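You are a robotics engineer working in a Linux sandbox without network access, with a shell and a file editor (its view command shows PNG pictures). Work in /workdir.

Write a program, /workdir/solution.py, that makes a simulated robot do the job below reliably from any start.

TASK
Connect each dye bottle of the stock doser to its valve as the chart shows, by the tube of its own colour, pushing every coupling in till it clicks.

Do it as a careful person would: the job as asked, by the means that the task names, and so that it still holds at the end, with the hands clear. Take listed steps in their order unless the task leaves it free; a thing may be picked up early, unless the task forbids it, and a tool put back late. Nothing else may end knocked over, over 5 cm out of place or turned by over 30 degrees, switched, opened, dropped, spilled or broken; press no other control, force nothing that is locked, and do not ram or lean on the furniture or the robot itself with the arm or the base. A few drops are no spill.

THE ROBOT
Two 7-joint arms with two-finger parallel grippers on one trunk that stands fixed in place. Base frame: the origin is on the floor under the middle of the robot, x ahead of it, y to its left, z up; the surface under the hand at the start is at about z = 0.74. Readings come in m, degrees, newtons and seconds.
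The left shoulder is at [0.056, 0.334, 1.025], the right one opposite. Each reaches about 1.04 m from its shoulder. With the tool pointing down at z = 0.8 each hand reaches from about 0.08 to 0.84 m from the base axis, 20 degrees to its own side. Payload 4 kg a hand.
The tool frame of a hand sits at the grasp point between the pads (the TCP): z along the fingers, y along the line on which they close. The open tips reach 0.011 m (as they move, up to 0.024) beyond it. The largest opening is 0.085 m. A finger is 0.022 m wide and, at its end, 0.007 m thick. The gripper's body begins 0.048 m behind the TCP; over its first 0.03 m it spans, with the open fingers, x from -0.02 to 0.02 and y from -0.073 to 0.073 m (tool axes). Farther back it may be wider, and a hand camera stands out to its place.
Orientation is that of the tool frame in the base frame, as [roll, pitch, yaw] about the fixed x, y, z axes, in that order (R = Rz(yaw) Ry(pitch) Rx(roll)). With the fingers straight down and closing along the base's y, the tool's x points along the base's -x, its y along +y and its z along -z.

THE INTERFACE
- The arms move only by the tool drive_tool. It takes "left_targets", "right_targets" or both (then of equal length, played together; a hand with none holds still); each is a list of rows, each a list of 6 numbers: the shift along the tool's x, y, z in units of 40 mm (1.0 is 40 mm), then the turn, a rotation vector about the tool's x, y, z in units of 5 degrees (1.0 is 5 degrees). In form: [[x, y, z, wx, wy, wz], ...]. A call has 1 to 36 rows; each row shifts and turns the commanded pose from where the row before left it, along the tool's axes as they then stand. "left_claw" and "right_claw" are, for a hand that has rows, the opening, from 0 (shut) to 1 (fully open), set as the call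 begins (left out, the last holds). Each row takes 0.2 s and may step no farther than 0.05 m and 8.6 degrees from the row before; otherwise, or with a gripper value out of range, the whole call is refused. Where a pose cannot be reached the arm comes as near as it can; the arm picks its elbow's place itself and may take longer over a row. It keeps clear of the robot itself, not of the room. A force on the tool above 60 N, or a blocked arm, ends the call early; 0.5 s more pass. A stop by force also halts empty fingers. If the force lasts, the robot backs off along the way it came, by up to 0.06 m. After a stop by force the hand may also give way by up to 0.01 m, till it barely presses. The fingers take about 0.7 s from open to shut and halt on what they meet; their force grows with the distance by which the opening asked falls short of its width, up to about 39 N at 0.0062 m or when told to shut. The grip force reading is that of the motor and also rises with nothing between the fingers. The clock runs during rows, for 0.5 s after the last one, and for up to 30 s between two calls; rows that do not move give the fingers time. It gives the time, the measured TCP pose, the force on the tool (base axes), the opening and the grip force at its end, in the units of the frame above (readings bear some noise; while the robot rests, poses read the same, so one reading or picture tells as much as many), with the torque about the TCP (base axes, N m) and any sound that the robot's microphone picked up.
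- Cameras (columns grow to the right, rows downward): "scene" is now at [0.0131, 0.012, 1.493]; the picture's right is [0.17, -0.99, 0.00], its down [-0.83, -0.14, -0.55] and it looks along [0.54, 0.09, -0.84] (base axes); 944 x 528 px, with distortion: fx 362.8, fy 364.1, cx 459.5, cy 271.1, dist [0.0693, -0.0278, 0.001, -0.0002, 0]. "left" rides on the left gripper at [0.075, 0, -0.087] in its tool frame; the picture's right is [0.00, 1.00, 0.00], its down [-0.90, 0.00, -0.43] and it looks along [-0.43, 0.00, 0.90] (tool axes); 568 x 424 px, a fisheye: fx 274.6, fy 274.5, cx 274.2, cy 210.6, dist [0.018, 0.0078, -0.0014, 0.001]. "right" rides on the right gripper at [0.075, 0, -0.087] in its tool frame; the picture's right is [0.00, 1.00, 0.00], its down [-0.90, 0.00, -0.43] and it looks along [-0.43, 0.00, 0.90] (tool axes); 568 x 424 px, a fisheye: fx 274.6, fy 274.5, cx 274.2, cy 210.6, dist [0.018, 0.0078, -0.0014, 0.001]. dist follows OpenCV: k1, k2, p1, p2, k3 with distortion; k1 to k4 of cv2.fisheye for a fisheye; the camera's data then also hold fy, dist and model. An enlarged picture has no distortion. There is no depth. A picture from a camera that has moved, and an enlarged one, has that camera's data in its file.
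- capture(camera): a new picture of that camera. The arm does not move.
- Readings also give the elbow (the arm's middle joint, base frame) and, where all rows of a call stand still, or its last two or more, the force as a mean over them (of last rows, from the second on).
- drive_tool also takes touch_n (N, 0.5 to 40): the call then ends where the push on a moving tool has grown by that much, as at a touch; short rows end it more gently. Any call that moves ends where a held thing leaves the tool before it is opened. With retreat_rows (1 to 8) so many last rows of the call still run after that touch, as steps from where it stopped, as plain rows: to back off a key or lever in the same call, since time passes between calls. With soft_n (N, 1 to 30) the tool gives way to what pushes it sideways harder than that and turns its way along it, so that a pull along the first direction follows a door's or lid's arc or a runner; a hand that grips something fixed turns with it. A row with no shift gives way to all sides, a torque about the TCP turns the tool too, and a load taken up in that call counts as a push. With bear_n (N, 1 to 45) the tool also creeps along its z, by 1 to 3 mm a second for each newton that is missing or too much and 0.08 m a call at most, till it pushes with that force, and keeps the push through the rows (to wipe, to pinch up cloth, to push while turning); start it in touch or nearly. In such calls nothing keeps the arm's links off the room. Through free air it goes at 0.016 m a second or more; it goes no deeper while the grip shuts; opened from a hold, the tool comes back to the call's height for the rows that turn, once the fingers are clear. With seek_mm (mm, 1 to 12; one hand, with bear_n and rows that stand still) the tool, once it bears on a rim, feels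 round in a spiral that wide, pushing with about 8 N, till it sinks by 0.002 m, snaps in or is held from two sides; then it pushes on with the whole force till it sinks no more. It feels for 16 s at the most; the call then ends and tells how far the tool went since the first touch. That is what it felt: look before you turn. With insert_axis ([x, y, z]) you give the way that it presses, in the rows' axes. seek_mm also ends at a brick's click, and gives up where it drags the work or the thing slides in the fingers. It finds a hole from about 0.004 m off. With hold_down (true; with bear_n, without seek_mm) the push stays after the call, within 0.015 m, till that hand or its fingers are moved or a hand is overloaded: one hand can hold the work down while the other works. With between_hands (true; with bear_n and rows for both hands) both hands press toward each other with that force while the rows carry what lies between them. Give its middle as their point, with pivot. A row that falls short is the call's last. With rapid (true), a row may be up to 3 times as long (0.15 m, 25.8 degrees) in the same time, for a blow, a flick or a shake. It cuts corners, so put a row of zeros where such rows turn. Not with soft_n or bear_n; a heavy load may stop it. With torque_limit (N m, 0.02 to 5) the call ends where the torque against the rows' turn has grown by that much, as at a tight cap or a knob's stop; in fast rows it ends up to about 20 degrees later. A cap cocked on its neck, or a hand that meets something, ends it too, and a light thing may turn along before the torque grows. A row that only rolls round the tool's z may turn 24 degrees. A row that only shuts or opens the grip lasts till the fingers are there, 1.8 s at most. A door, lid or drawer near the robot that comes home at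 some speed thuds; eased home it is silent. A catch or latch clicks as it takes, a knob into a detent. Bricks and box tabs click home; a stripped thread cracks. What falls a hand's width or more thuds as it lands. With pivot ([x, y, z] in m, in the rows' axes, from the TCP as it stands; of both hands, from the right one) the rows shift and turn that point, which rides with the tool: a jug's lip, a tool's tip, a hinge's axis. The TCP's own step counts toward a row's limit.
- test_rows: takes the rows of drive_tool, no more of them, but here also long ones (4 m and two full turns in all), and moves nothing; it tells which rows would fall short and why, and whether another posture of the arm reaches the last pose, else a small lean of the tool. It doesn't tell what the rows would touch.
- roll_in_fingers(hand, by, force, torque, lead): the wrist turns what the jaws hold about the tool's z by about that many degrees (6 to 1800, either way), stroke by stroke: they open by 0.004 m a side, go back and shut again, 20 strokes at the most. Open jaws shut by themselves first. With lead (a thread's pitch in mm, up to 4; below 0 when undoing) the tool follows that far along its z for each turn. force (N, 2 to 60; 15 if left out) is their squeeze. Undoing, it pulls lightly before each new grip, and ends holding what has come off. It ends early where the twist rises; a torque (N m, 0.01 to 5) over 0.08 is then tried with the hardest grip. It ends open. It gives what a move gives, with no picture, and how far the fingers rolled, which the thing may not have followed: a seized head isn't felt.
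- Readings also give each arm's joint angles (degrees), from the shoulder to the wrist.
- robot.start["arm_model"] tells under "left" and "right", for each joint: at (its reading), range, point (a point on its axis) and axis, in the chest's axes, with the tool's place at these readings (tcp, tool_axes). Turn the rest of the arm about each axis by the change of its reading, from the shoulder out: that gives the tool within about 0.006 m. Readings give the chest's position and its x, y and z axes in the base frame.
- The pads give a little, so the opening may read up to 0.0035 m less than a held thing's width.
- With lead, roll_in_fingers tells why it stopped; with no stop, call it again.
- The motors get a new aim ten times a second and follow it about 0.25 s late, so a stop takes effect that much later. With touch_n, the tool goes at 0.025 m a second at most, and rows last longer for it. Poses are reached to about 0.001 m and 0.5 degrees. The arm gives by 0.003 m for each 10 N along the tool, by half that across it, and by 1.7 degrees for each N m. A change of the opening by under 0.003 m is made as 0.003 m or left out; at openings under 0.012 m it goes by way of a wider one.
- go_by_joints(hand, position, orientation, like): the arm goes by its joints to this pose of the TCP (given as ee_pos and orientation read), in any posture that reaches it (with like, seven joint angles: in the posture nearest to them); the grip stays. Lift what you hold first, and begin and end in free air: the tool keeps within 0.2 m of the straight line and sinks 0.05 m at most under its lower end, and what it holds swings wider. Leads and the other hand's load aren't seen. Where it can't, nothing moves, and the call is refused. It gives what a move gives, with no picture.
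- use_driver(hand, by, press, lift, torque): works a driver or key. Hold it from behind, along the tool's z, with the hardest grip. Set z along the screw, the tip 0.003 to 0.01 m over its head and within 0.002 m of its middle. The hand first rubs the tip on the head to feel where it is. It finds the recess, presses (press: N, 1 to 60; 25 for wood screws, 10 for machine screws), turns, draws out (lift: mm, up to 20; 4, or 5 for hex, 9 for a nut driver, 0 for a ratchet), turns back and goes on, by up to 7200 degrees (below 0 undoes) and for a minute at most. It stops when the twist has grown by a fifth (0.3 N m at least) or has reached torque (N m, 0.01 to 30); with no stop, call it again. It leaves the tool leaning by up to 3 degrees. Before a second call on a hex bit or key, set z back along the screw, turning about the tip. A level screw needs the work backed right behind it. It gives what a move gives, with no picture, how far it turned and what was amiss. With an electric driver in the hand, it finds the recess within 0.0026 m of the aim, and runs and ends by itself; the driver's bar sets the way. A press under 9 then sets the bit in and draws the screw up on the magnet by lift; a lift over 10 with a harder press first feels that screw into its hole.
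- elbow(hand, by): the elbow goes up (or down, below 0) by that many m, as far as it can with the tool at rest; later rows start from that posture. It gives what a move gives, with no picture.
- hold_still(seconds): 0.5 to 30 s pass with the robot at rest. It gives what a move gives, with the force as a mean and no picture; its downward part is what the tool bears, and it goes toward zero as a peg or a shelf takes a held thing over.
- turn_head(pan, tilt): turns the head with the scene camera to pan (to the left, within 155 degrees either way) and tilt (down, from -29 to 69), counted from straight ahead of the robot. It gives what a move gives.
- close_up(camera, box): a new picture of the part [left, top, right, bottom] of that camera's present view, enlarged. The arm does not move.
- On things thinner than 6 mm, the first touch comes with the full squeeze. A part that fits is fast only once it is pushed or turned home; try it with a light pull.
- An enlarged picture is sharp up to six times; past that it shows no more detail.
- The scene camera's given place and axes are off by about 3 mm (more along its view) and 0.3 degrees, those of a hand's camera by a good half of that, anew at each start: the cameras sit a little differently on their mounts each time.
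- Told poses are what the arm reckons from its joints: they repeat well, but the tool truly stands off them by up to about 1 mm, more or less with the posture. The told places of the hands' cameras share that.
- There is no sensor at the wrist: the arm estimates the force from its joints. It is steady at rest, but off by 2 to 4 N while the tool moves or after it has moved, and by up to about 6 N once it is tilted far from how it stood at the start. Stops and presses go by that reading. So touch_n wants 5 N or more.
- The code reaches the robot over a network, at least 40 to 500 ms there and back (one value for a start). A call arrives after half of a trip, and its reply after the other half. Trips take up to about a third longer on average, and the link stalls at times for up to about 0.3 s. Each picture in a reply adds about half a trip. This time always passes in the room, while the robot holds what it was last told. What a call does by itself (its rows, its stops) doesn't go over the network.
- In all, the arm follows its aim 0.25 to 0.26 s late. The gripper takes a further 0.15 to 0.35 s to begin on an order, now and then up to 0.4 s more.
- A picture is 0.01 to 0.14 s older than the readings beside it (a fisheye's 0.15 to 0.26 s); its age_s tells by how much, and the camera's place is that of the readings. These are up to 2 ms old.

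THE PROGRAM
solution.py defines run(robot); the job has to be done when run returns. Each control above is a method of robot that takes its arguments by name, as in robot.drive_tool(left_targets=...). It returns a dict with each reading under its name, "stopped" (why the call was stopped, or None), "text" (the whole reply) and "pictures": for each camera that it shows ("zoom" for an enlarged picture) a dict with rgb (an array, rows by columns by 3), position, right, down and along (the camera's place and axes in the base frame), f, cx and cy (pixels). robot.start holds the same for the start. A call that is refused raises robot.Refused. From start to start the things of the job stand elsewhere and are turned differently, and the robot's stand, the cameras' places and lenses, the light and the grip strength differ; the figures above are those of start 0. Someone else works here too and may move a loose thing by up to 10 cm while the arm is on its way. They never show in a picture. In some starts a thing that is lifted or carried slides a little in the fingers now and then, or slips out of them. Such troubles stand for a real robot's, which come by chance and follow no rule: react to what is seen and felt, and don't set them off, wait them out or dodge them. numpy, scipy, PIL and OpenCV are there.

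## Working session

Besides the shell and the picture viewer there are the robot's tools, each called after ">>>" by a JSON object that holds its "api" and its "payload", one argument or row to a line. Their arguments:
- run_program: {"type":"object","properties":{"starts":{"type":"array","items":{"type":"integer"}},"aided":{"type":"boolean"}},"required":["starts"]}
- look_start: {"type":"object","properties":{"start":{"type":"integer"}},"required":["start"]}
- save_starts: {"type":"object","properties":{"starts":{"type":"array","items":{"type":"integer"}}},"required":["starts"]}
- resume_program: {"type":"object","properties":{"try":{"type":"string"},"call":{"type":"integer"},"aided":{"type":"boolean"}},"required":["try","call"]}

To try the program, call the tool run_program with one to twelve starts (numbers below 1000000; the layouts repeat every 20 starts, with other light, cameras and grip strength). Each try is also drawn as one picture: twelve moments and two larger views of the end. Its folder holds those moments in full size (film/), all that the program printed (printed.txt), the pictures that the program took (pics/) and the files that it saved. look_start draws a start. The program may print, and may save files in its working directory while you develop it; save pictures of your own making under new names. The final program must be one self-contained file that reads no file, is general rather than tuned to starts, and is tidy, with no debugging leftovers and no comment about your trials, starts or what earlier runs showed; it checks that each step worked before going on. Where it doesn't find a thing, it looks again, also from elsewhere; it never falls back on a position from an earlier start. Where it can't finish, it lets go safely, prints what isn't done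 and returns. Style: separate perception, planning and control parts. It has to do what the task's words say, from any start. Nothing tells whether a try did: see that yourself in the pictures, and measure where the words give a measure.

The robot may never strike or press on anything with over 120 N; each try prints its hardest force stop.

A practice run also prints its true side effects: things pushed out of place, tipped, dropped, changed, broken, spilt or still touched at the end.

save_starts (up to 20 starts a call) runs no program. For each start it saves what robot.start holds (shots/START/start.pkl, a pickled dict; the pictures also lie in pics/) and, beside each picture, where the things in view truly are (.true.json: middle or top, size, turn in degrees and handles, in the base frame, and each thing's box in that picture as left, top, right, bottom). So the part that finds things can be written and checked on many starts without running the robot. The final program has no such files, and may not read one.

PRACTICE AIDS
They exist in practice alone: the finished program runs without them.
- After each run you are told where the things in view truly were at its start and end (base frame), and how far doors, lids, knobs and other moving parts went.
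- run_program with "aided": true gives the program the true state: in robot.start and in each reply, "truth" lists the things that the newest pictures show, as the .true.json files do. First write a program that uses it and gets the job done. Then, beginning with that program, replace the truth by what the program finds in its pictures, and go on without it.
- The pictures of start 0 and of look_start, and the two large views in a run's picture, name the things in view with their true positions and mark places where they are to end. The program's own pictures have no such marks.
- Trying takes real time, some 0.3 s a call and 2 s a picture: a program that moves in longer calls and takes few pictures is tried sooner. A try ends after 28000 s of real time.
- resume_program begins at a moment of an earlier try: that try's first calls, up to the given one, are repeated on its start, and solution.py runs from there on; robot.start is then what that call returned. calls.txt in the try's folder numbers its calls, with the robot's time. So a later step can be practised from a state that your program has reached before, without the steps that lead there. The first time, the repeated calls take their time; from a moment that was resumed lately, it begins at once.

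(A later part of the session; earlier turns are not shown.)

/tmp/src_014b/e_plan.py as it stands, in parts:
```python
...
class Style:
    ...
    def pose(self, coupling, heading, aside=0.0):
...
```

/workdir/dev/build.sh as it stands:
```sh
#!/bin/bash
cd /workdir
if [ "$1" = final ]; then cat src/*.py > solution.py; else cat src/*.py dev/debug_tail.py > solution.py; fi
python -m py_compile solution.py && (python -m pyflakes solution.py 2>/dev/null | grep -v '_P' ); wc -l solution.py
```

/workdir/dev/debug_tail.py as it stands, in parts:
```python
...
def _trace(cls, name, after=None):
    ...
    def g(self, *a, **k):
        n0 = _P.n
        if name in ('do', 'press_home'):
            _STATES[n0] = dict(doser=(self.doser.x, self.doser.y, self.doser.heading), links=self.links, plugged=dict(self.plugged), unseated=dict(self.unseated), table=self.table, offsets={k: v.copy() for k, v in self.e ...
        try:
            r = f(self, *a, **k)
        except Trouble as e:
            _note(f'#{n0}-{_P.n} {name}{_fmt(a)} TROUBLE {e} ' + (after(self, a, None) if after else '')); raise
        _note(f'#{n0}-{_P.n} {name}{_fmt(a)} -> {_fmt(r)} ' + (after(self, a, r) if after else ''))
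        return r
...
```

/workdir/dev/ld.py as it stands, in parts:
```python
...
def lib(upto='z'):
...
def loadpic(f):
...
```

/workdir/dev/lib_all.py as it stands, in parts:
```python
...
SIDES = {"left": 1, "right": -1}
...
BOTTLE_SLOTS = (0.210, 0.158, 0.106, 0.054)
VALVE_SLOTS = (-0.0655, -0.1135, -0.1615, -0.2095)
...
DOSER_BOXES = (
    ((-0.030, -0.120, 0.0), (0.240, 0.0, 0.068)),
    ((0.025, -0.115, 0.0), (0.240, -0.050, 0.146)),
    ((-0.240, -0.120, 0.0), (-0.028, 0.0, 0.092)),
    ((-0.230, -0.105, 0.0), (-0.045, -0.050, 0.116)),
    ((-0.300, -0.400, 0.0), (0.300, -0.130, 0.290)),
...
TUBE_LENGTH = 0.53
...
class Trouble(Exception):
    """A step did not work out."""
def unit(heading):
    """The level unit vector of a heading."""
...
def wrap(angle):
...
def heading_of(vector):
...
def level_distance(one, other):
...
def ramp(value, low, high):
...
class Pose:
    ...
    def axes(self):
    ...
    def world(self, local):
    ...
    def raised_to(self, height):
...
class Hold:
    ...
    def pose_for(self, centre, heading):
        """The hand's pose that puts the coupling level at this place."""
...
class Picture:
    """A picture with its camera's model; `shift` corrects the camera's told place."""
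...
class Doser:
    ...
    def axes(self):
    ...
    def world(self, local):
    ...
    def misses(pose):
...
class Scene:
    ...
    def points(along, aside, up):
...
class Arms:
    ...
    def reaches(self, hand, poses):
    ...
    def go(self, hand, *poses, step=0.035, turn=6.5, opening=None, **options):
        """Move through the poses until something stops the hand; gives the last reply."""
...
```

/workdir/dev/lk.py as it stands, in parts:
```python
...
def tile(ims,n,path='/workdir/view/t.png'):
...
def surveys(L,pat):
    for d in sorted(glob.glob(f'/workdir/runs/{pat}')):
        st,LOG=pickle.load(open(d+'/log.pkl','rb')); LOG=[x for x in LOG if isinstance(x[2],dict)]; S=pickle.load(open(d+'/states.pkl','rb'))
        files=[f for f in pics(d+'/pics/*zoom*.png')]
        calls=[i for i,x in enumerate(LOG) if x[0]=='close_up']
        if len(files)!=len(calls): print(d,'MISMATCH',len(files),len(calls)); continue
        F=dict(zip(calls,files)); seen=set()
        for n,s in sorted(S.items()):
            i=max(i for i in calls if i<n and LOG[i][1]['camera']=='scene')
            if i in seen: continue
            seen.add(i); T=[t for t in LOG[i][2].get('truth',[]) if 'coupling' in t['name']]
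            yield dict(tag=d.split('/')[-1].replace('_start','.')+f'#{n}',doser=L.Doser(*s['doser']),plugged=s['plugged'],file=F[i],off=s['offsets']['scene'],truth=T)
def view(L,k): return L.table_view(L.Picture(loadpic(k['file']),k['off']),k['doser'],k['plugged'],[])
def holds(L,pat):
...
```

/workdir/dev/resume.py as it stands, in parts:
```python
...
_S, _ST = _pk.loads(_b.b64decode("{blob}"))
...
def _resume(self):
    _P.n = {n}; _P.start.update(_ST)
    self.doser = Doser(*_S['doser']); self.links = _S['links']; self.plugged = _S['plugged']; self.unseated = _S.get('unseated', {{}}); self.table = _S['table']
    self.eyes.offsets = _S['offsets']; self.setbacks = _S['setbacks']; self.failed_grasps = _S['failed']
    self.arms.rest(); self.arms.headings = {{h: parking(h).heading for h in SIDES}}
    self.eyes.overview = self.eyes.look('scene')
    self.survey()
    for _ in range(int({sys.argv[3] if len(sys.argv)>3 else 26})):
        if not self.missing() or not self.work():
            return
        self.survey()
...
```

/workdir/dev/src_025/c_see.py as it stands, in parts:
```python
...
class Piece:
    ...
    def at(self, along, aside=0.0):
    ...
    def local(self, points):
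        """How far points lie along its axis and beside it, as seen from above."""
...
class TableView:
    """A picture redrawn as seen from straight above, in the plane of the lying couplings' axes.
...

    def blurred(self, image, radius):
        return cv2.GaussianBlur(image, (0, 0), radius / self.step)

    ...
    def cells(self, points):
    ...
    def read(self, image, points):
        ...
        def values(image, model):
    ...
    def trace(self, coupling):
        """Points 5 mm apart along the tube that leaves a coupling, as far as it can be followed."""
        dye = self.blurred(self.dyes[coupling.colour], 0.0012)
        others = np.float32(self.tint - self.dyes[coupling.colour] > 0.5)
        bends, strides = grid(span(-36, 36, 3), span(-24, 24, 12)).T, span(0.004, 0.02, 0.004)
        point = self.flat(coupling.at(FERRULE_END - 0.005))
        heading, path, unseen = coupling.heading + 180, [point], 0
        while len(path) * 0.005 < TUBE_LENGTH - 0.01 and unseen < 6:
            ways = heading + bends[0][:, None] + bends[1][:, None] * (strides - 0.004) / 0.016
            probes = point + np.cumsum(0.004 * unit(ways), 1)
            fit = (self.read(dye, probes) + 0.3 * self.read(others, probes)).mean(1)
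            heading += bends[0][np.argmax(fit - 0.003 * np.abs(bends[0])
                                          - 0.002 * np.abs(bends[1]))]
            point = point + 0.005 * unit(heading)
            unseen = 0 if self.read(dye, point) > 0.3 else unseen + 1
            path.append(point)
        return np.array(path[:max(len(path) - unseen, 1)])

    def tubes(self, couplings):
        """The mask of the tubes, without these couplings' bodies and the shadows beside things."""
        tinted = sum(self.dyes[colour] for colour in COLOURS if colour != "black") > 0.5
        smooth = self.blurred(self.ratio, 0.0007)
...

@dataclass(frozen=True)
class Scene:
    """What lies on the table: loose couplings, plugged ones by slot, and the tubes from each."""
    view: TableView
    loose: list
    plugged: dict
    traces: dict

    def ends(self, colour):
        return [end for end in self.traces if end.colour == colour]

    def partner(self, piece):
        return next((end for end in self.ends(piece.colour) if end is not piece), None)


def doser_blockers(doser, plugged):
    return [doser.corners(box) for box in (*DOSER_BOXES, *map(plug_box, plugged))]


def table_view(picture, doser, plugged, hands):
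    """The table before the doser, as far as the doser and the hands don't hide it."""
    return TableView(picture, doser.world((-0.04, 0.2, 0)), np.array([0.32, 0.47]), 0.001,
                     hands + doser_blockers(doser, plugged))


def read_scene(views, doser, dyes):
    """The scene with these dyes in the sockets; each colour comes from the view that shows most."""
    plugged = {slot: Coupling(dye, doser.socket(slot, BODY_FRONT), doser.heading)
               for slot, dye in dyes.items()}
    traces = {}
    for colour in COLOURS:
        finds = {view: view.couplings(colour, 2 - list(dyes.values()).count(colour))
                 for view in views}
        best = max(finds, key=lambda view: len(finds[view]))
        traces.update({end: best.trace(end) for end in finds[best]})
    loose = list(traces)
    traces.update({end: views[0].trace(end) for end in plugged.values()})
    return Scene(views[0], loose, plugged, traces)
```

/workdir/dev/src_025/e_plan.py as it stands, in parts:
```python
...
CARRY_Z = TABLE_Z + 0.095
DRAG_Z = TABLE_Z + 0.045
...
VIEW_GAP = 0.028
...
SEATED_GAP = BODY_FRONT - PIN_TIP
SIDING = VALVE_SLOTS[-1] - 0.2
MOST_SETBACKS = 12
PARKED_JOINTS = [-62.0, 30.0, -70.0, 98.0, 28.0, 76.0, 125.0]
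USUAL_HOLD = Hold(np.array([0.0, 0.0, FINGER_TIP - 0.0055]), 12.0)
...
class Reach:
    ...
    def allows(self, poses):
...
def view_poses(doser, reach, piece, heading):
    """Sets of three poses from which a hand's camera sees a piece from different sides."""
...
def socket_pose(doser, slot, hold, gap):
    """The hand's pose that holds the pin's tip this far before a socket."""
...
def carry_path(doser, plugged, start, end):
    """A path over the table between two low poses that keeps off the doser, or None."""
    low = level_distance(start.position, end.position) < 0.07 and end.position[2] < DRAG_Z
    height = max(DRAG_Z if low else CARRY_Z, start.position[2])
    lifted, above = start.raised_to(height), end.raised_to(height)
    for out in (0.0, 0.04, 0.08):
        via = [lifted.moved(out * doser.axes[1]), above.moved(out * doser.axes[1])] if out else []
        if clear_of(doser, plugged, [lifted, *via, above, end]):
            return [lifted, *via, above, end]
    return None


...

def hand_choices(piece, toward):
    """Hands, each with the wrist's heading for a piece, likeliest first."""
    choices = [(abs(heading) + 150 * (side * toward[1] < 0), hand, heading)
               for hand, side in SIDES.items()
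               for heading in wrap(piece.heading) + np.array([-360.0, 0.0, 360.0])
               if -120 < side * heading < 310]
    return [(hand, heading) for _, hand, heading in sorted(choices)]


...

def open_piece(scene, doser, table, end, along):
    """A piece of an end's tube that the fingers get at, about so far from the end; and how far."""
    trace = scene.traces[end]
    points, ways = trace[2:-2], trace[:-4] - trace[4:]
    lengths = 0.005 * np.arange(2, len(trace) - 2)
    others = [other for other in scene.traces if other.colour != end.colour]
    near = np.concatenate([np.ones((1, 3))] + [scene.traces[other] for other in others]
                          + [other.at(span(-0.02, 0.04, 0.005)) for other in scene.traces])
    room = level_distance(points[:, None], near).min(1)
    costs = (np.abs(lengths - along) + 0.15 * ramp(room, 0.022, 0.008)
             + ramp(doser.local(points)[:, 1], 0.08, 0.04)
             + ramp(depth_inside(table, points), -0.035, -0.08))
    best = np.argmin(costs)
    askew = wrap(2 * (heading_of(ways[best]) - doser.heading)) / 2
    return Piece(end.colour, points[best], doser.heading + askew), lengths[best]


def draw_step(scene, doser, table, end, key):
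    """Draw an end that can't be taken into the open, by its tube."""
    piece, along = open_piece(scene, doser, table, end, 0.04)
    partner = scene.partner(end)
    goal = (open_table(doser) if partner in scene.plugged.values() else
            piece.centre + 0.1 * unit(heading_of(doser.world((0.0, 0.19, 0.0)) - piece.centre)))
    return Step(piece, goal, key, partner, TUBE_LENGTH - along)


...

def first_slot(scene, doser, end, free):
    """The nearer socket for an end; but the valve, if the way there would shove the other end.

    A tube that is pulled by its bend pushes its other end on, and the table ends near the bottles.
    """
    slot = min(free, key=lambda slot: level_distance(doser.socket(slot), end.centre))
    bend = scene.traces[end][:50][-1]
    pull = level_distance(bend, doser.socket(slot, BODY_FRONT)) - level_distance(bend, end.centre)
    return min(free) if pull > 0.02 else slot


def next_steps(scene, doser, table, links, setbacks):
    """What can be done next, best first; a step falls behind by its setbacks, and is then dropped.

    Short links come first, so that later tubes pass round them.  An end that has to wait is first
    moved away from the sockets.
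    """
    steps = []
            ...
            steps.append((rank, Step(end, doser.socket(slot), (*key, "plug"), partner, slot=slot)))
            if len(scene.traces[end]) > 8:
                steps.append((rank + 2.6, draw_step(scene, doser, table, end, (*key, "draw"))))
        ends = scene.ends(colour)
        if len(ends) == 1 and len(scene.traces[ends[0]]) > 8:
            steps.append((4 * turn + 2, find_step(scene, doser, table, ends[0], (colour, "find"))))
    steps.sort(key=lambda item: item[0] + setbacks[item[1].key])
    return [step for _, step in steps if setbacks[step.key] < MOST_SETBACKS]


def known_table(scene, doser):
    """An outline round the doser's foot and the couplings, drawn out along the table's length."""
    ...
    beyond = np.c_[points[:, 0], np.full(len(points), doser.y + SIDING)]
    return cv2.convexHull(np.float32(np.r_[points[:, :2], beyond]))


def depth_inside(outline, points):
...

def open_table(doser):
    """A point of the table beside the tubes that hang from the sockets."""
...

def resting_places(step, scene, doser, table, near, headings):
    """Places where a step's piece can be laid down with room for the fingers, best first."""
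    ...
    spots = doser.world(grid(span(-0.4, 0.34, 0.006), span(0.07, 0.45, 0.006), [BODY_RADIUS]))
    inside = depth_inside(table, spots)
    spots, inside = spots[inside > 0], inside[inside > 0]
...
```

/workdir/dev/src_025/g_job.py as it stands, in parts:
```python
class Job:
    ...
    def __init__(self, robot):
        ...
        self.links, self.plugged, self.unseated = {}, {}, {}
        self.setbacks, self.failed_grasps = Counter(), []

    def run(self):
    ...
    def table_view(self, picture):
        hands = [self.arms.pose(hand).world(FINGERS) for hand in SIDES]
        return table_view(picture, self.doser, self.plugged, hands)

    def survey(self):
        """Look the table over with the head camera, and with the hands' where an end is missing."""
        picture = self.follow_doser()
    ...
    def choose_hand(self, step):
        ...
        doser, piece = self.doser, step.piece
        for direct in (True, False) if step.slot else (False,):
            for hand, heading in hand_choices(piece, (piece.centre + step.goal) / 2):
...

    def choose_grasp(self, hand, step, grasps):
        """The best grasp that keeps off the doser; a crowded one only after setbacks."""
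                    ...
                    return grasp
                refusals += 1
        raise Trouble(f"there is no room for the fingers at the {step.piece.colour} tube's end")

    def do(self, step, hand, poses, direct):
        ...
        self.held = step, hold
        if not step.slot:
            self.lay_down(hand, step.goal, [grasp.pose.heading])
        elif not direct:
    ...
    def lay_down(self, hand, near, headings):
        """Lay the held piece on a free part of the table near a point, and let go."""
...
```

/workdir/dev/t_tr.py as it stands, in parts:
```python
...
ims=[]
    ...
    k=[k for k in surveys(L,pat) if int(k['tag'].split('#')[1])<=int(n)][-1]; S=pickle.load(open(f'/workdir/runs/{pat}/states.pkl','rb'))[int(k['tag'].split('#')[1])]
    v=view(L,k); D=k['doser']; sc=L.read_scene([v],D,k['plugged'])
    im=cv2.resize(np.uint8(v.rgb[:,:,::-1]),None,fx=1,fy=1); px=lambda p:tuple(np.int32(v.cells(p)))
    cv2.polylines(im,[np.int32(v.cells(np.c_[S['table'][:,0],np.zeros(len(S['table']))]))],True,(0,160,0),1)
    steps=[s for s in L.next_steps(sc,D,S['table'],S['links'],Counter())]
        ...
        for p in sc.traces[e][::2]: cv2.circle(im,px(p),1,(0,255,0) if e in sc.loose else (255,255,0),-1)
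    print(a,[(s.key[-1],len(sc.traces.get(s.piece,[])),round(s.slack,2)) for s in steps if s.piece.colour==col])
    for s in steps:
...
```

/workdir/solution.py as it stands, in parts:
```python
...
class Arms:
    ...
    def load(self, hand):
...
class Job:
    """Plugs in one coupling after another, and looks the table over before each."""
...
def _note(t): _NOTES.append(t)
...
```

View /workdir/view/t.png

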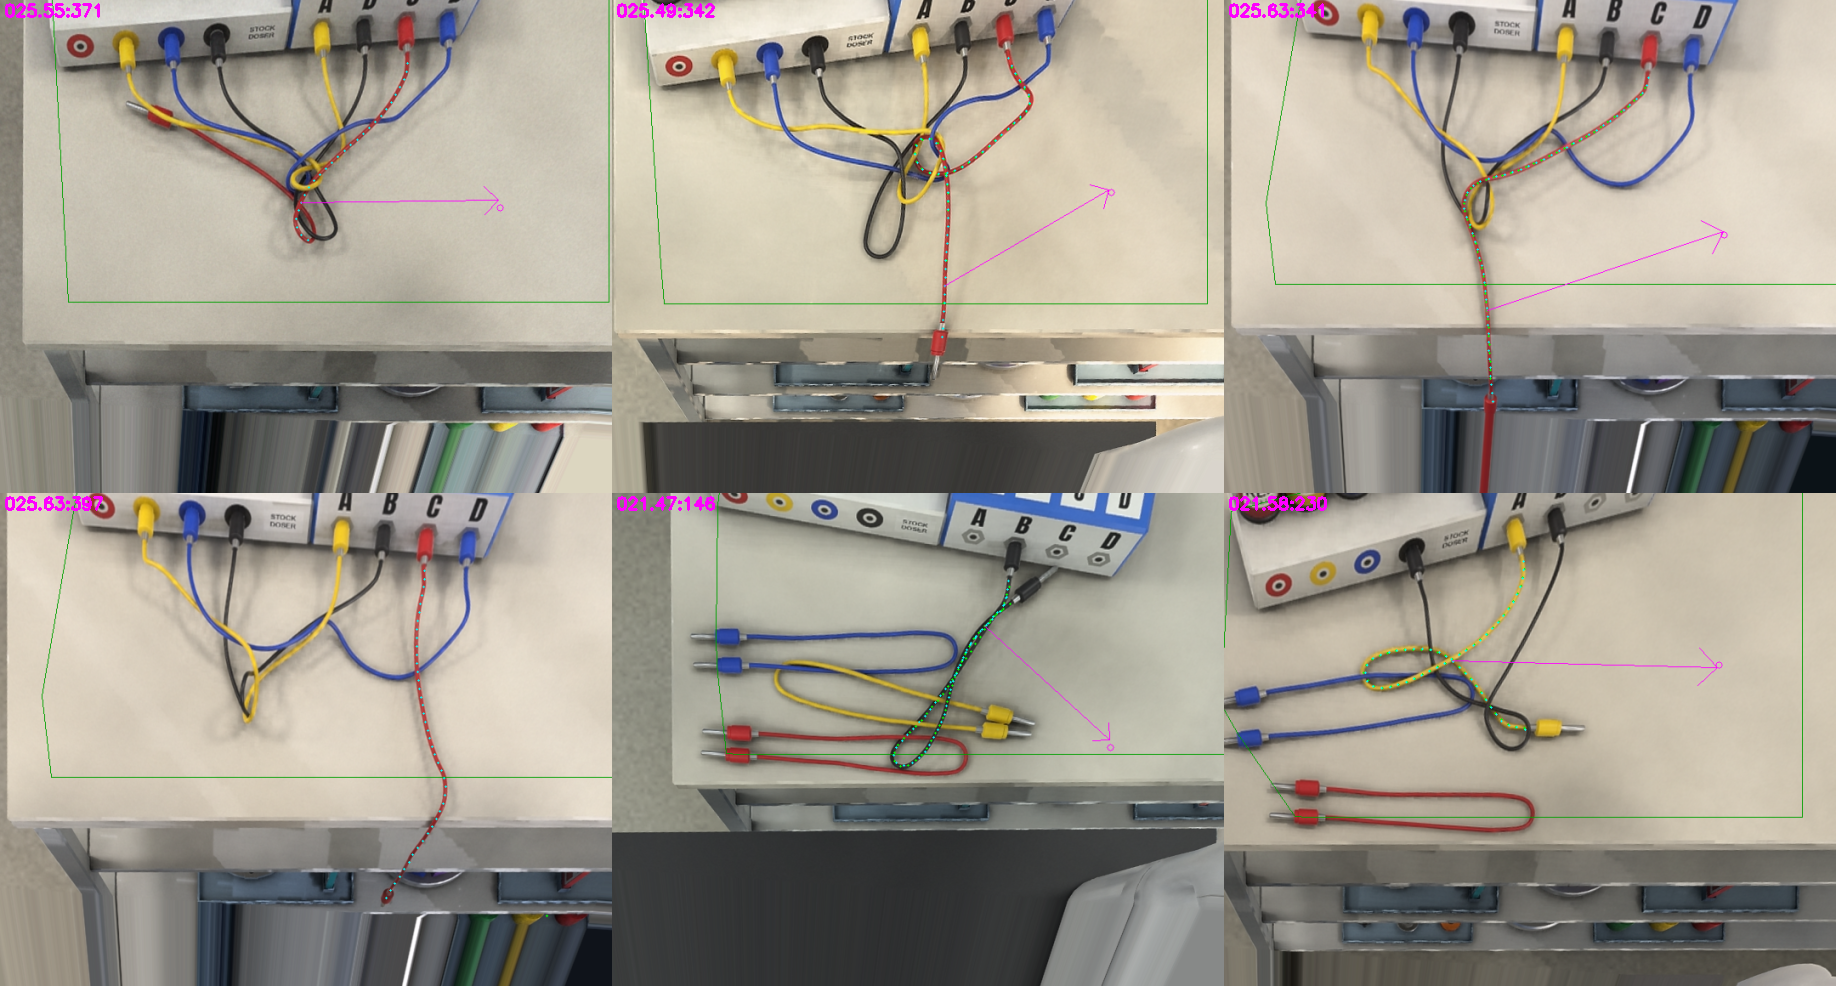

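```bash
cd /workdir && python - <<'E'
def sub(path, old, new):
    s = open(path).read(); assert s.count(old) == 1, (path, old, s.count(old)); open(path, 'w').write(s.replace(old, new))
def between(path, a, b, new):
    s = open(path).read(); i, j = s.index(a), s.index(b); assert i < j; open(path, 'w').write(s[:i] + new + s[j:])
C='src/c_see.py'; P='src/e_plan.py'; G='src/g_job.py'
sub(C,'''        heading, path, unseen = coupling.heading + 180, [point], 0
        while len(path) * 0.005 < TUBE_LENGTH - 0.01 and unseen < 6:
''','''        heading, path, seen, doubt = coupling.heading + 180, [point], 1, 0.0
        while len(path) * 0.005 < TUBE_LENGTH - 0.01 and doubt < 6:
''')
sub(C,'''            unseen = 0 if self.read(dye, point) > 0.3 else unseen + 1
            path.append(point)
        return np.array(path[:max(len(path) - unseen, 1)])
''','''            path.append(point)
            doubt += 1 - 0.5 * self.read(others, point)
            if self.read(dye, point) > 0.3:
                seen, doubt = len(path), 0.0
        return np.array(path[:seen])
''')
sub(C,'''    def blurred(self, image, radius):''','''    def confine(self, outline, margin):
        """Ignore the colours that lie farther than a margin outside an outline."""
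        mask, corners = np.zeros(self.valid.shape, np.uint8), [np.int32(self.cells(outline))]
        cv2.polylines(cv2.fillPoly(mask, corners, 1), corners, True, 1, int(2 * margin / self.step))
        self.dyes = {colour: share * mask for colour, share in self.dyes.items()}

    def blurred(self, image, radius):''')
sub(G,'''        return table_view(picture, self.doser, self.plugged, hands)
''','''        view = table_view(picture, self.doser, self.plugged, hands)
        if self.table is not None:
            view.confine(self.table, TABLE_MARGIN)
        return view
''')
sub(P,'MOST_SETBACKS = 12\n','TABLE_MARGIN = 0.11\nMOST_SETBACKS = 12\n')
sub(P,'''    height = max(DRAG_Z if low else CARRY_Z, start.position[2])
    lifted, above = start.raised_to(height), end.raised_to(height)
''','''    height = DRAG_Z if low else CARRY_Z
    lifted, above = start.raised_to(max(height, start.position[2])), end.raised_to(height)
''')
between(P,'def hand_choices(','def open_piece(','''@dataclass(frozen=True)
class Step:
    """A coupling to plug into a slot, or, with no slot, a piece to lay down near a goal.

    `slack` is the length of tube from the piece to the `anchor`, an end that is to stay put.
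    `haul` is a point that the piece is first lifted to.
    """
    piece: Piece
    goal: np.ndarray
    key: tuple
    anchor: Coupling
    slack: float = TUBE_LENGTH
    slot: float = None
    haul: np.ndarray = None


def hand_choices(step, scene, misses):
    """Ways to begin a step, best first: a hand, its heading, and whether it goes on to the slot.

    While its other end lies loose, a coupling is rather passed on to the other hand than turned
    the long way round, which would unroll the tube's bend and sweep that end off the table.
    """
    toward, choices = (step.piece.centre + step.goal)[1], []
    for hand, side in SIDES.items():
        for heading in wrap(step.piece.heading) + np.array([-360.0, 0.0, 360.0]):
            if not -120 < side * heading < 310:
                continue
            cost = (abs(heading) + 150 * (side * toward < 0) + 400 * misses[step.key, hand]
                    + 1000 * (abs(heading) > 190 and step.anchor in scene.loose))
            choices.append((cost + 500, hand, heading, False))
            if step.slot:
                choices.append((cost, hand, heading, True))
    return [choice[1:] for choice in sorted(choices)]


''')
between(P,'def draw_step(','def first_slot(','''def open_table(doser, end, along):
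    """A free part of the table to take a piece to, so that an end so far behind it follows."""
    places = doser.world([(VALVE_SLOTS[-1] - 0.06, 0.2, 0.0), (BOTTLE_SLOTS[1], 0.22, 0.0)])
    return min(places, key=lambda place: abs(level_distance(place, end) - along - 0.14))


def draw_step(scene, doser, table, end, key, setbacks):
    """Draw an end that can't be taken into the open, by its tube."""
    piece, along = open_piece(scene, doser, table, end, 0.04 + 0.02 * setbacks[key])
    partner = scene.partner(end)
    goal = (open_table(doser, end.centre, along) if partner in scene.plugged.values() else
            piece.centre + 0.1 * unit(heading_of(doser.world((0.0, 0.19, 0.0)) - piece.centre)))
    return Step(piece, goal, key, partner, TUBE_LENGTH - along)


def fetch_step(scene, doser, table, end, key, setbacks):
    """Fetch a tube's far end into the open, by what shows of the tube from this end.

    An end that hangs over the table's edge is hauled up, as high as the tube allows.
    """
    trace = scene.traces[end]
    piece, along = open_piece(scene, doser, table, end,
                              0.005 * len(trace) - 0.06 - 0.015 * setbacks[key])
    step = Step(piece, open_table(doser, trace[-1], TUBE_LENGTH - along), key, end, along + 0.03)
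    if end in scene.loose or depth_inside(table, trace[-1:])[0] > 0.03 - TABLE_MARGIN:
        return step
    haul = doser.local(end.centre)[0], 0.08, 0.95 * level_distance(piece.centre, end.centre)
    return replace(step, goal=doser.world((VALVE_SLOTS[-1] - 0.1, 0.07, 0.0)),
                   haul=doser.world(haul))


''')
between(P,'            if len(scene.traces[end]) > 8:\n','    steps.sort(','''            if len(scene.traces[end]) > 8:
                step = draw_step(scene, doser, table, end, (*key, "draw"), setbacks)
                steps.append((rank + 2.6, step))
        for end in scene.ends(colour):
            lost = scene.partner(end) is None
            if len(scene.traces[end]) > 8 and (lost or loose and end not in loose):
                step = fetch_step(scene, doser, table, end, (colour, "fetch"), setbacks)
                steps.append((4 * turn + (1.0 if lost or step.haul is not None else 5.0), step))
''')
between(P,'def open_table(doser):','def resting_places(','')
sub(P,'''    return cv2.convexHull(np.float32(np.r_[points[:, :2], beyond]))
''','''    return cv2.convexHull(np.float32(np.r_[points[:, :2], beyond]))[:, 0]
''')
between(G,'        for direct in (True, False) if step.slot else (False,):','    def choose_grasp(','''        for hand, heading, direct in hand_choices(step, self.scene, self.misses):
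            path = [USUAL_HOLD.pose_for(piece.centre, heading + 5 * np.sign(heading))]
            if direct:
                path += [socket_pose(doser, step.slot, USUAL_HOLD, VIEW_GAP).raised_to(CARRY_Z),
                         socket_pose(doser, step.slot, USUAL_HOLD, SEATED_GAP - 0.02)]
            for poses in view_poses(doser, self.arms.reach[hand], piece, heading):
                if self.arms.reaches(hand, poses + path):
                    return hand, poses, direct
        return None

''')
sub(G,'''                refusals += 1
        raise Trouble(f"there is no room''','''                refusals += 1
        self.misses[step.key, hand] += refusals > 0
        raise Trouble(f"there is no room''')
sub(G,"        self.setbacks, self.failed_grasps = Counter(), []\n","        self.setbacks, self.misses, self.failed_grasps = Counter(), Counter(), []\n")
sub(G,'''        if not step.slot:
            self.lay_down(''','''        if step.haul is not None:
            self.arms.go(hand, grasp.pose.raised_to(CARRY_Z), replace(grasp.pose, position=step.haul),
                         touch_n=self.SNAG_FORCE)
        if not step.slot:
            self.lay_down(''')
s=open('dev/resume.py').read().replace("self.table = _S['table']","self.table = _S['table'].reshape(-1, 2)")
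open('dev/resume.py','w').write(s)
for f in ('dev/t_tr.py','dev/t_steps.py'):
    s=open(f).read().replace("np.c_[S['table'][:,0],np.zeros(len(S['table']))]","S['table'].reshape(-1,2)")
    s=s.replace("v=view(L,k); D","v=view(L,k); v.confine(S['table'].reshape(-1,2),L.TABLE_MARGIN); D").replace("round(s.slack,2))","round(s.slack,2),s.haul is not None)")
    open(f,'w').write(s)
E
dev/build.sh; awk 'length>100{print FILENAME": "FNR": "length}' src/*.py; cd dev; python t_tr.py 025.55:371 025.49:342 025.63:341 025.63:397 021.47:146 021.45:404
```

```text
1927 solution.py
src/g_job.py: 201: 102
025.55:371 [('fetch', 0, np.float64(0.24), False)]
025.49:342 [('plug', 98, 0.53, False), ('draw', 0, np.float64(0.49), False), ('fetch', 0, np.float64(0.49), False)]
025.63:341 [('fetch', 0, np.float64(0.44), True)]
025.63:397 [('fetch', 0, np.float64(0.31), True)]
021.47:146 [('plug', 101, 0.53, False), ('draw', 0, np.float64(0.49), False), ('fetch', 0, np.float64(0.49), False)]
021.45:404 [('fetch', 0, np.float64(0.24), False)]
```

View /workdir/view/t.png

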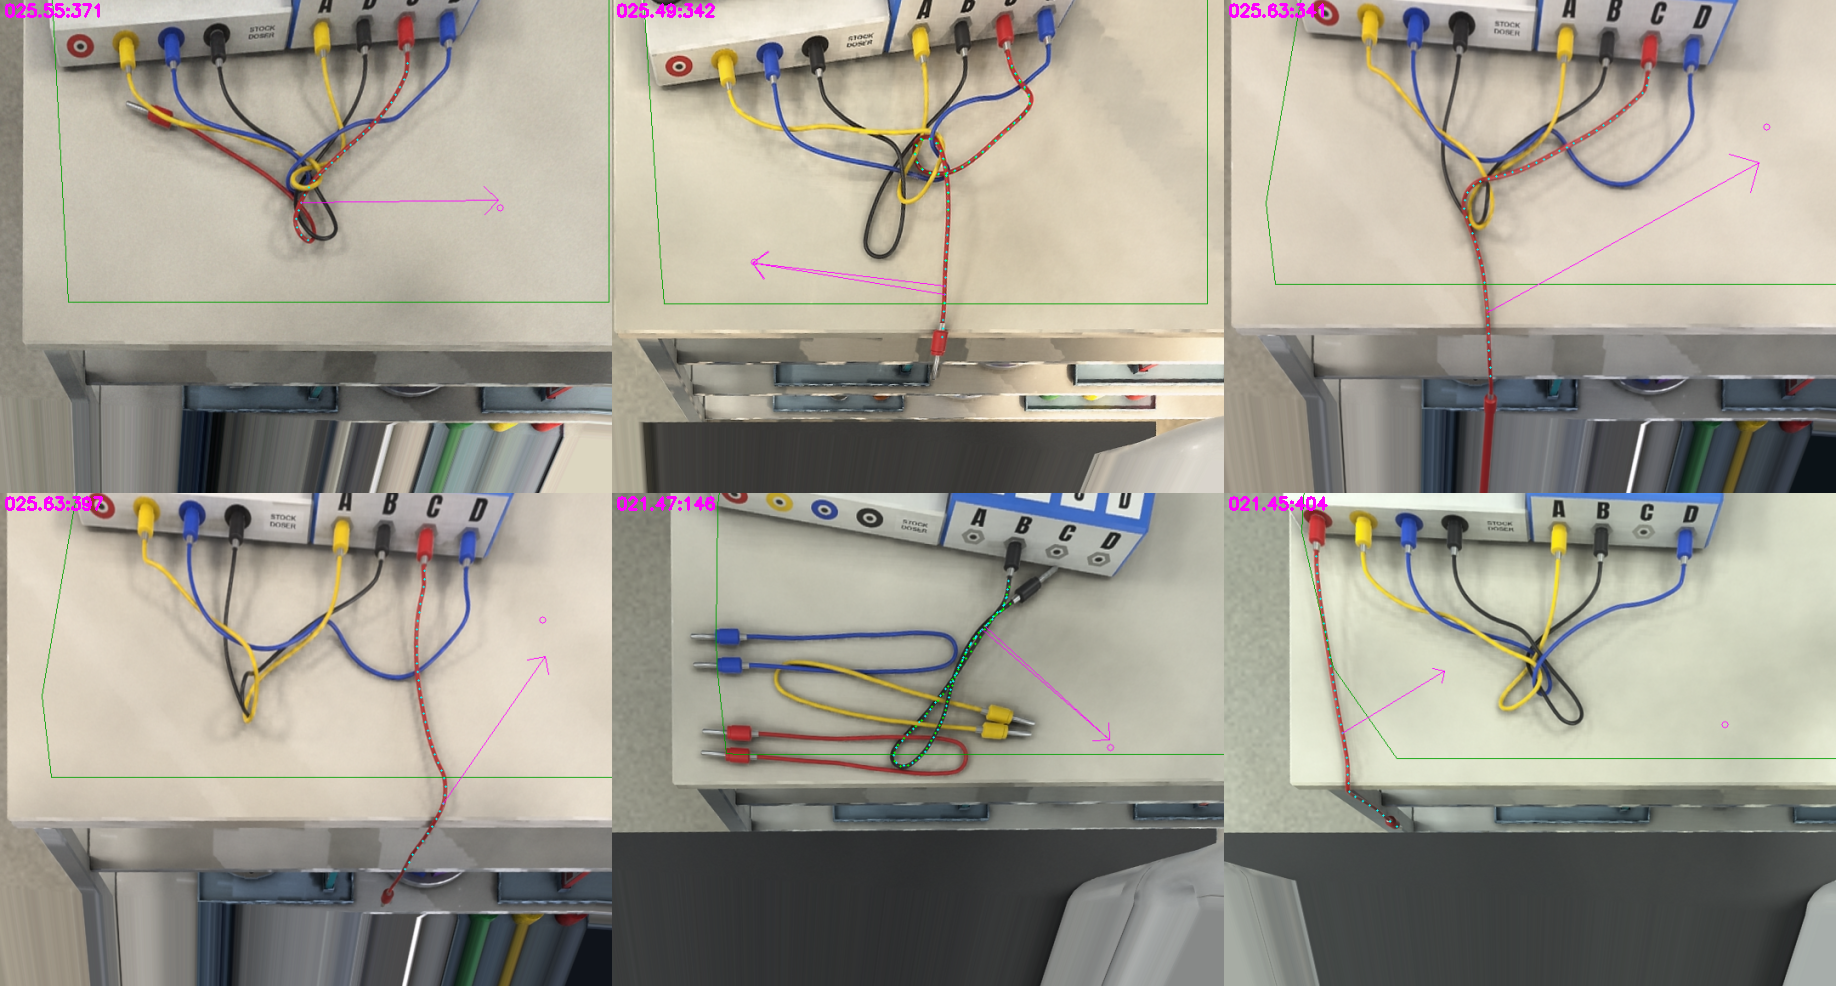

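```bash
cd /workdir && python - <<'E'
def sub(path, old, new):
    s = open(path).read(); assert s.count(old) == 1, (path, old, s.count(old)); open(path, 'w').write(s.replace(old, new))
def between(path, a, b, new):
    s = open(path).read(); i, j = s.index(a), s.index(b); assert i < j; open(path, 'w').write(s[:i] + new + s[j:])
C='src/c_see.py'; P='src/e_plan.py'; G='src/g_job.py'
between(C,'    def confine(','    def blurred(','')
between(P,'def known_table(','def resting_places(','')
sub(C,'''def doser_blockers(doser, plugged):''','''@dataclass(frozen=True)
class Table:
    """The part of the table that is known to be there: a rectangle along the base's axes."""
    low: np.ndarray
    high: np.ndarray

    def depth(self, points):
        """How far inside it points lie; below 0 outside."""
        level = np.asarray(points)[..., :2]
        return np.minimum(level - self.low, self.high - level).min(-1)


def known_table(scene, doser):
    """The table under the doser and the loose couplings, and some way to the doser's right."""
    points = np.concatenate([coupling.at(np.array([0.0, 0.015])) for coupling in scene.loose]
                            + [doser.corners(box) for box in DOSER_BOXES[:4]]
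                            + [doser.world([(VALVE_SLOTS[-1] - 0.2, 0.1, 0.0)])])[:, :2]
    return Table(points.min(0), points.max(0))


def doser_blockers(doser, plugged):''')
between(C,'def table_view(','def read_scene(','''def table_view(picture, doser, plugged, hands, table):
    """The table before the doser, as far as the doser and the hands don't hide it."""
    view = TableView(picture, doser.world((-0.04, 0.2, 0)), np.array([0.32, 0.47]), 0.001,
                     hands + doser_blockers(doser, plugged))
    if table:
        near = table.depth(view.points) > -0.09
        view.dyes = {colour: share * near for colour, share in view.dyes.items()}
    return view


''')
between(G,'        view = table_view(picture','\n    def survey(','        return table_view(picture, self.doser, self.plugged, hands, self.table)\n')
sub(P,'TABLE_MARGIN = 0.11\n','')
sub(P,'SIDING = VALVE_SLOTS[-1] - 0.2\n','')
sub(P,'ramp(depth_inside(table, points), -0.035, -0.08)','ramp(table.depth(points), -0.025, -0.07)')
sub(P,'depth_inside(table, trace[-1:])[0] > 0.03 - TABLE_MARGIN','table.depth(trace[-1]) > -0.04')
sub(P,'depth_inside(table, spots)','table.depth(spots)')
sub(G,'''            self.arms.go(hand, grasp.pose.raised_to(CARRY_Z), replace(grasp.pose, position=step.haul),
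                         touch_n=self.SNAG_FORCE)
''','''            self.arms.go(hand, grasp.pose.raised_to(CARRY_Z),
                         replace(grasp.pose, position=step.haul), touch_n=self.SNAG_FORCE)
''')
sub('dev/debug_tail.py',"table=self.table,","table=np.array([self.table.low, self.table.high]),")
sub('dev/resume.py',"self.table = _S['table'].reshape(-1, 2)","self.table = Table(_S['table'].reshape(-1, 2).min(0), _S['table'].reshape(-1, 2).max(0))")
sub('dev/lk.py',"def view(L,k): return L.table_view(L.Picture(loadpic(k['file']),k['off']),k['doser'],k['plugged'],[])","def view(L,k): return L.table_view(L.Picture(loadpic(k['file']),k['off']),k['doser'],k['plugged'],[],k['table'])")
sub('dev/lk.py',"off=s['offsets']['scene'],truth=T)","off=s['offsets']['scene'],truth=T,table=L.Table(s['table'].reshape(-1,2).min(0),s['table'].reshape(-1,2).max(0)))")
s=open('dev/t_tr.py').read().replace("v.confine(S['table'].reshape(-1,2),L.TABLE_MARGIN); ","S['table']=k['table']; ").replace("cv2.polylines(im,[np.int32(v.cells(S['table'].reshape(-1,2)))],True,(0,160,0),1)","cv2.rectangle(im,px(S['table'].low),px(S['table'].high),(0,160,0),1)")
open('dev/t_tr.py','w').write(s)
E
dev/build.sh; awk 'length>100{print FILENAME": "FNR": "length}' src/*.py; cd dev; cat > t_tab.py <<'E'
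from lk import *; L=lib(); ims={}
for pat in ('020_*','021_*','025_*'):
    last=None
    for k in surveys(L,pat):
        run=k['tag'].split('#')[0]; lay=int(run.split('.')[1])%20
        if run==last or lay in ims: continue
        last=run; k['table']=None; v=view(L,k); sc=L.read_scene([v],k['doser'],{}); T=L.known_table(sc,k['doser'])
        im=np.uint8(v.rgb[:,:,::-1]).copy(); px=lambda p:tuple(np.int32(v.cells(p))); cv2.rectangle(im,px(T.low),px(T.high),(0,160,0),2)
        im=cv2.resize(np.ascontiguousarray(im[::-1,::-1][0:600]),None,fx=.41,fy=.41,interpolation=cv2.INTER_AREA); cv2.putText(im,run,(4,16),0,.55,(255,0,255),2); ims[lay]=im
tile([ims[k] for k in sorted(ims)],5)
E
python t_tab.py
```

```text
1927 solution.py
```

View /workdir/view/t.png

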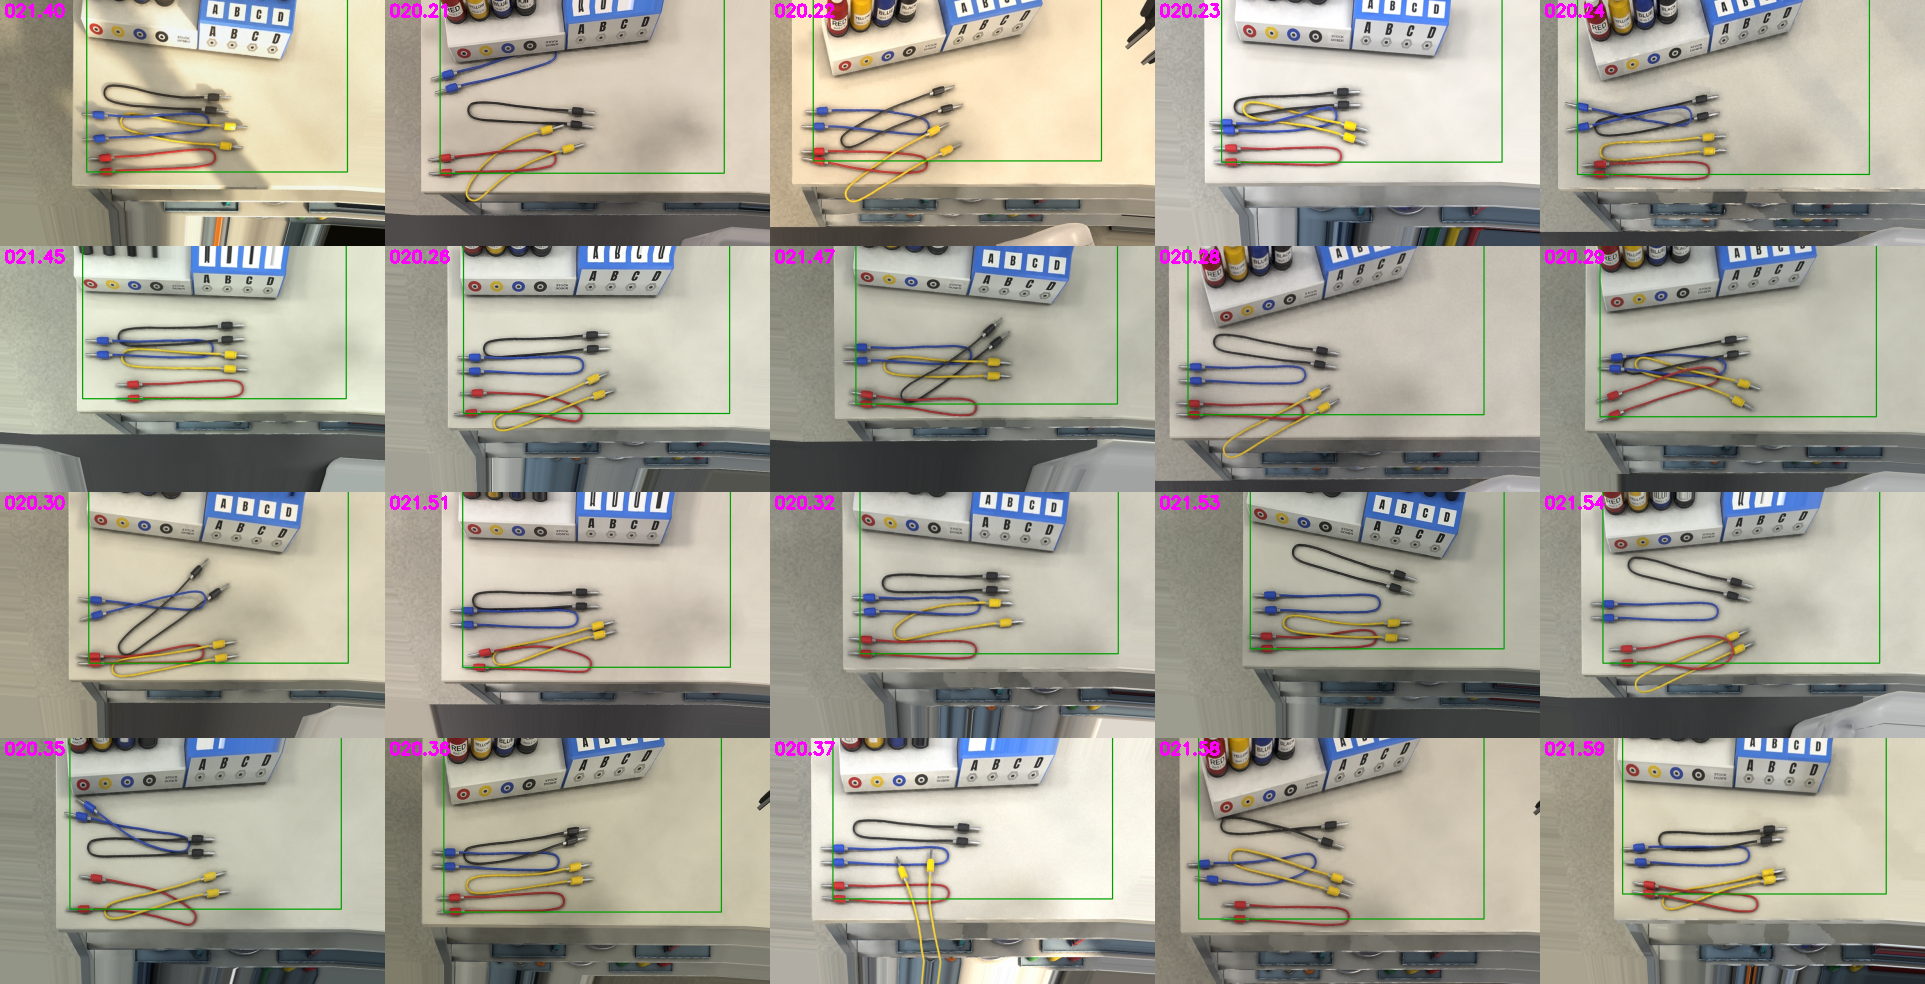

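```bash
cd /workdir && dev/build.sh && python - <<'E'
import pickle,glob
D={}
for d in glob.glob('/workdir/runs/02[015]_*'):
    S=pickle.load(open(d+'/states.pkl','rb')); D[int(d.split('start')[1])%20]=tuple(round(float(x),3) for x in S[min(S)]['doser'])
print(sorted(D.items()))
open('solution.py','a').write(f'''
_D = {D}
_measure = Job.measure_doser
def _provoke(self):
    global hand_choices, first_slot
    _measure(self)
    lay = min(_D, key=lambda k: np.hypot(_D[k][0] - self.doser.x, _D[k][1] - self.doser.y) + 0.003 * abs(_D[k][2] - self.doser.heading))
    _note(f'layout {{lay}}')
    hc, fs = hand_choices, first_slot
    if lay in (0, 16, 17, 6, 8):
        hand_choices = lambda step, scene, misses: sorted(hc(step, scene, misses), key=lambda c: not (step.piece.colour == 'red' and step.anchor in scene.loose and c[2] and abs(c[1]) > 190))
    if lay in (5, 12, 13):
        first_slot = lambda scene, doser, end, free: max(free) if end.colour == 'red' else fs(scene, doser, end, free)
Job.measure_doser = _provoke
''')
E
sed -i 's/ (\\w+) (\\w+)\\(.\*? (\\S+)>/ XX/' /dev/null
```

```text
1927 solution.py
[(0, (0.606, 0.003, -5.887)), (1, (0.559, 0.004, 5.696)), (2, (0.584, -0.206, 12.631)), (3, (0.692, -0.05, -4.592)), (4, (0.591, -0.064, 14.442)), (5, (0.504, 0.071, -3.125)), (6, (0.596, -0.103, -0.338)), (7, (0.518, -0.115, -6.883)), (8, (0.596, -0.072, 14.675)), (9, (0.588, -0.111, 8.444)), (10, (0.557, -0.112, -7.771)), (11, (0.562, 0.027, -1.795)), (12, (0.628, -0.003, -7.025)), (13, (0.578, -0.077, -10.809)), (14, (0.535, -0.084, 5.444)), (15, (0.656, -0.102, 3.837)), (16, (0.64, -0.182, 8.526)), (17, (0.637, -0.093, 1.714)), (18, (0.65, -0.143, 14.621)), (19, (0.69, -0.035, -3.289))]
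sed: couldn't edit /dev/null: not a regular file
```

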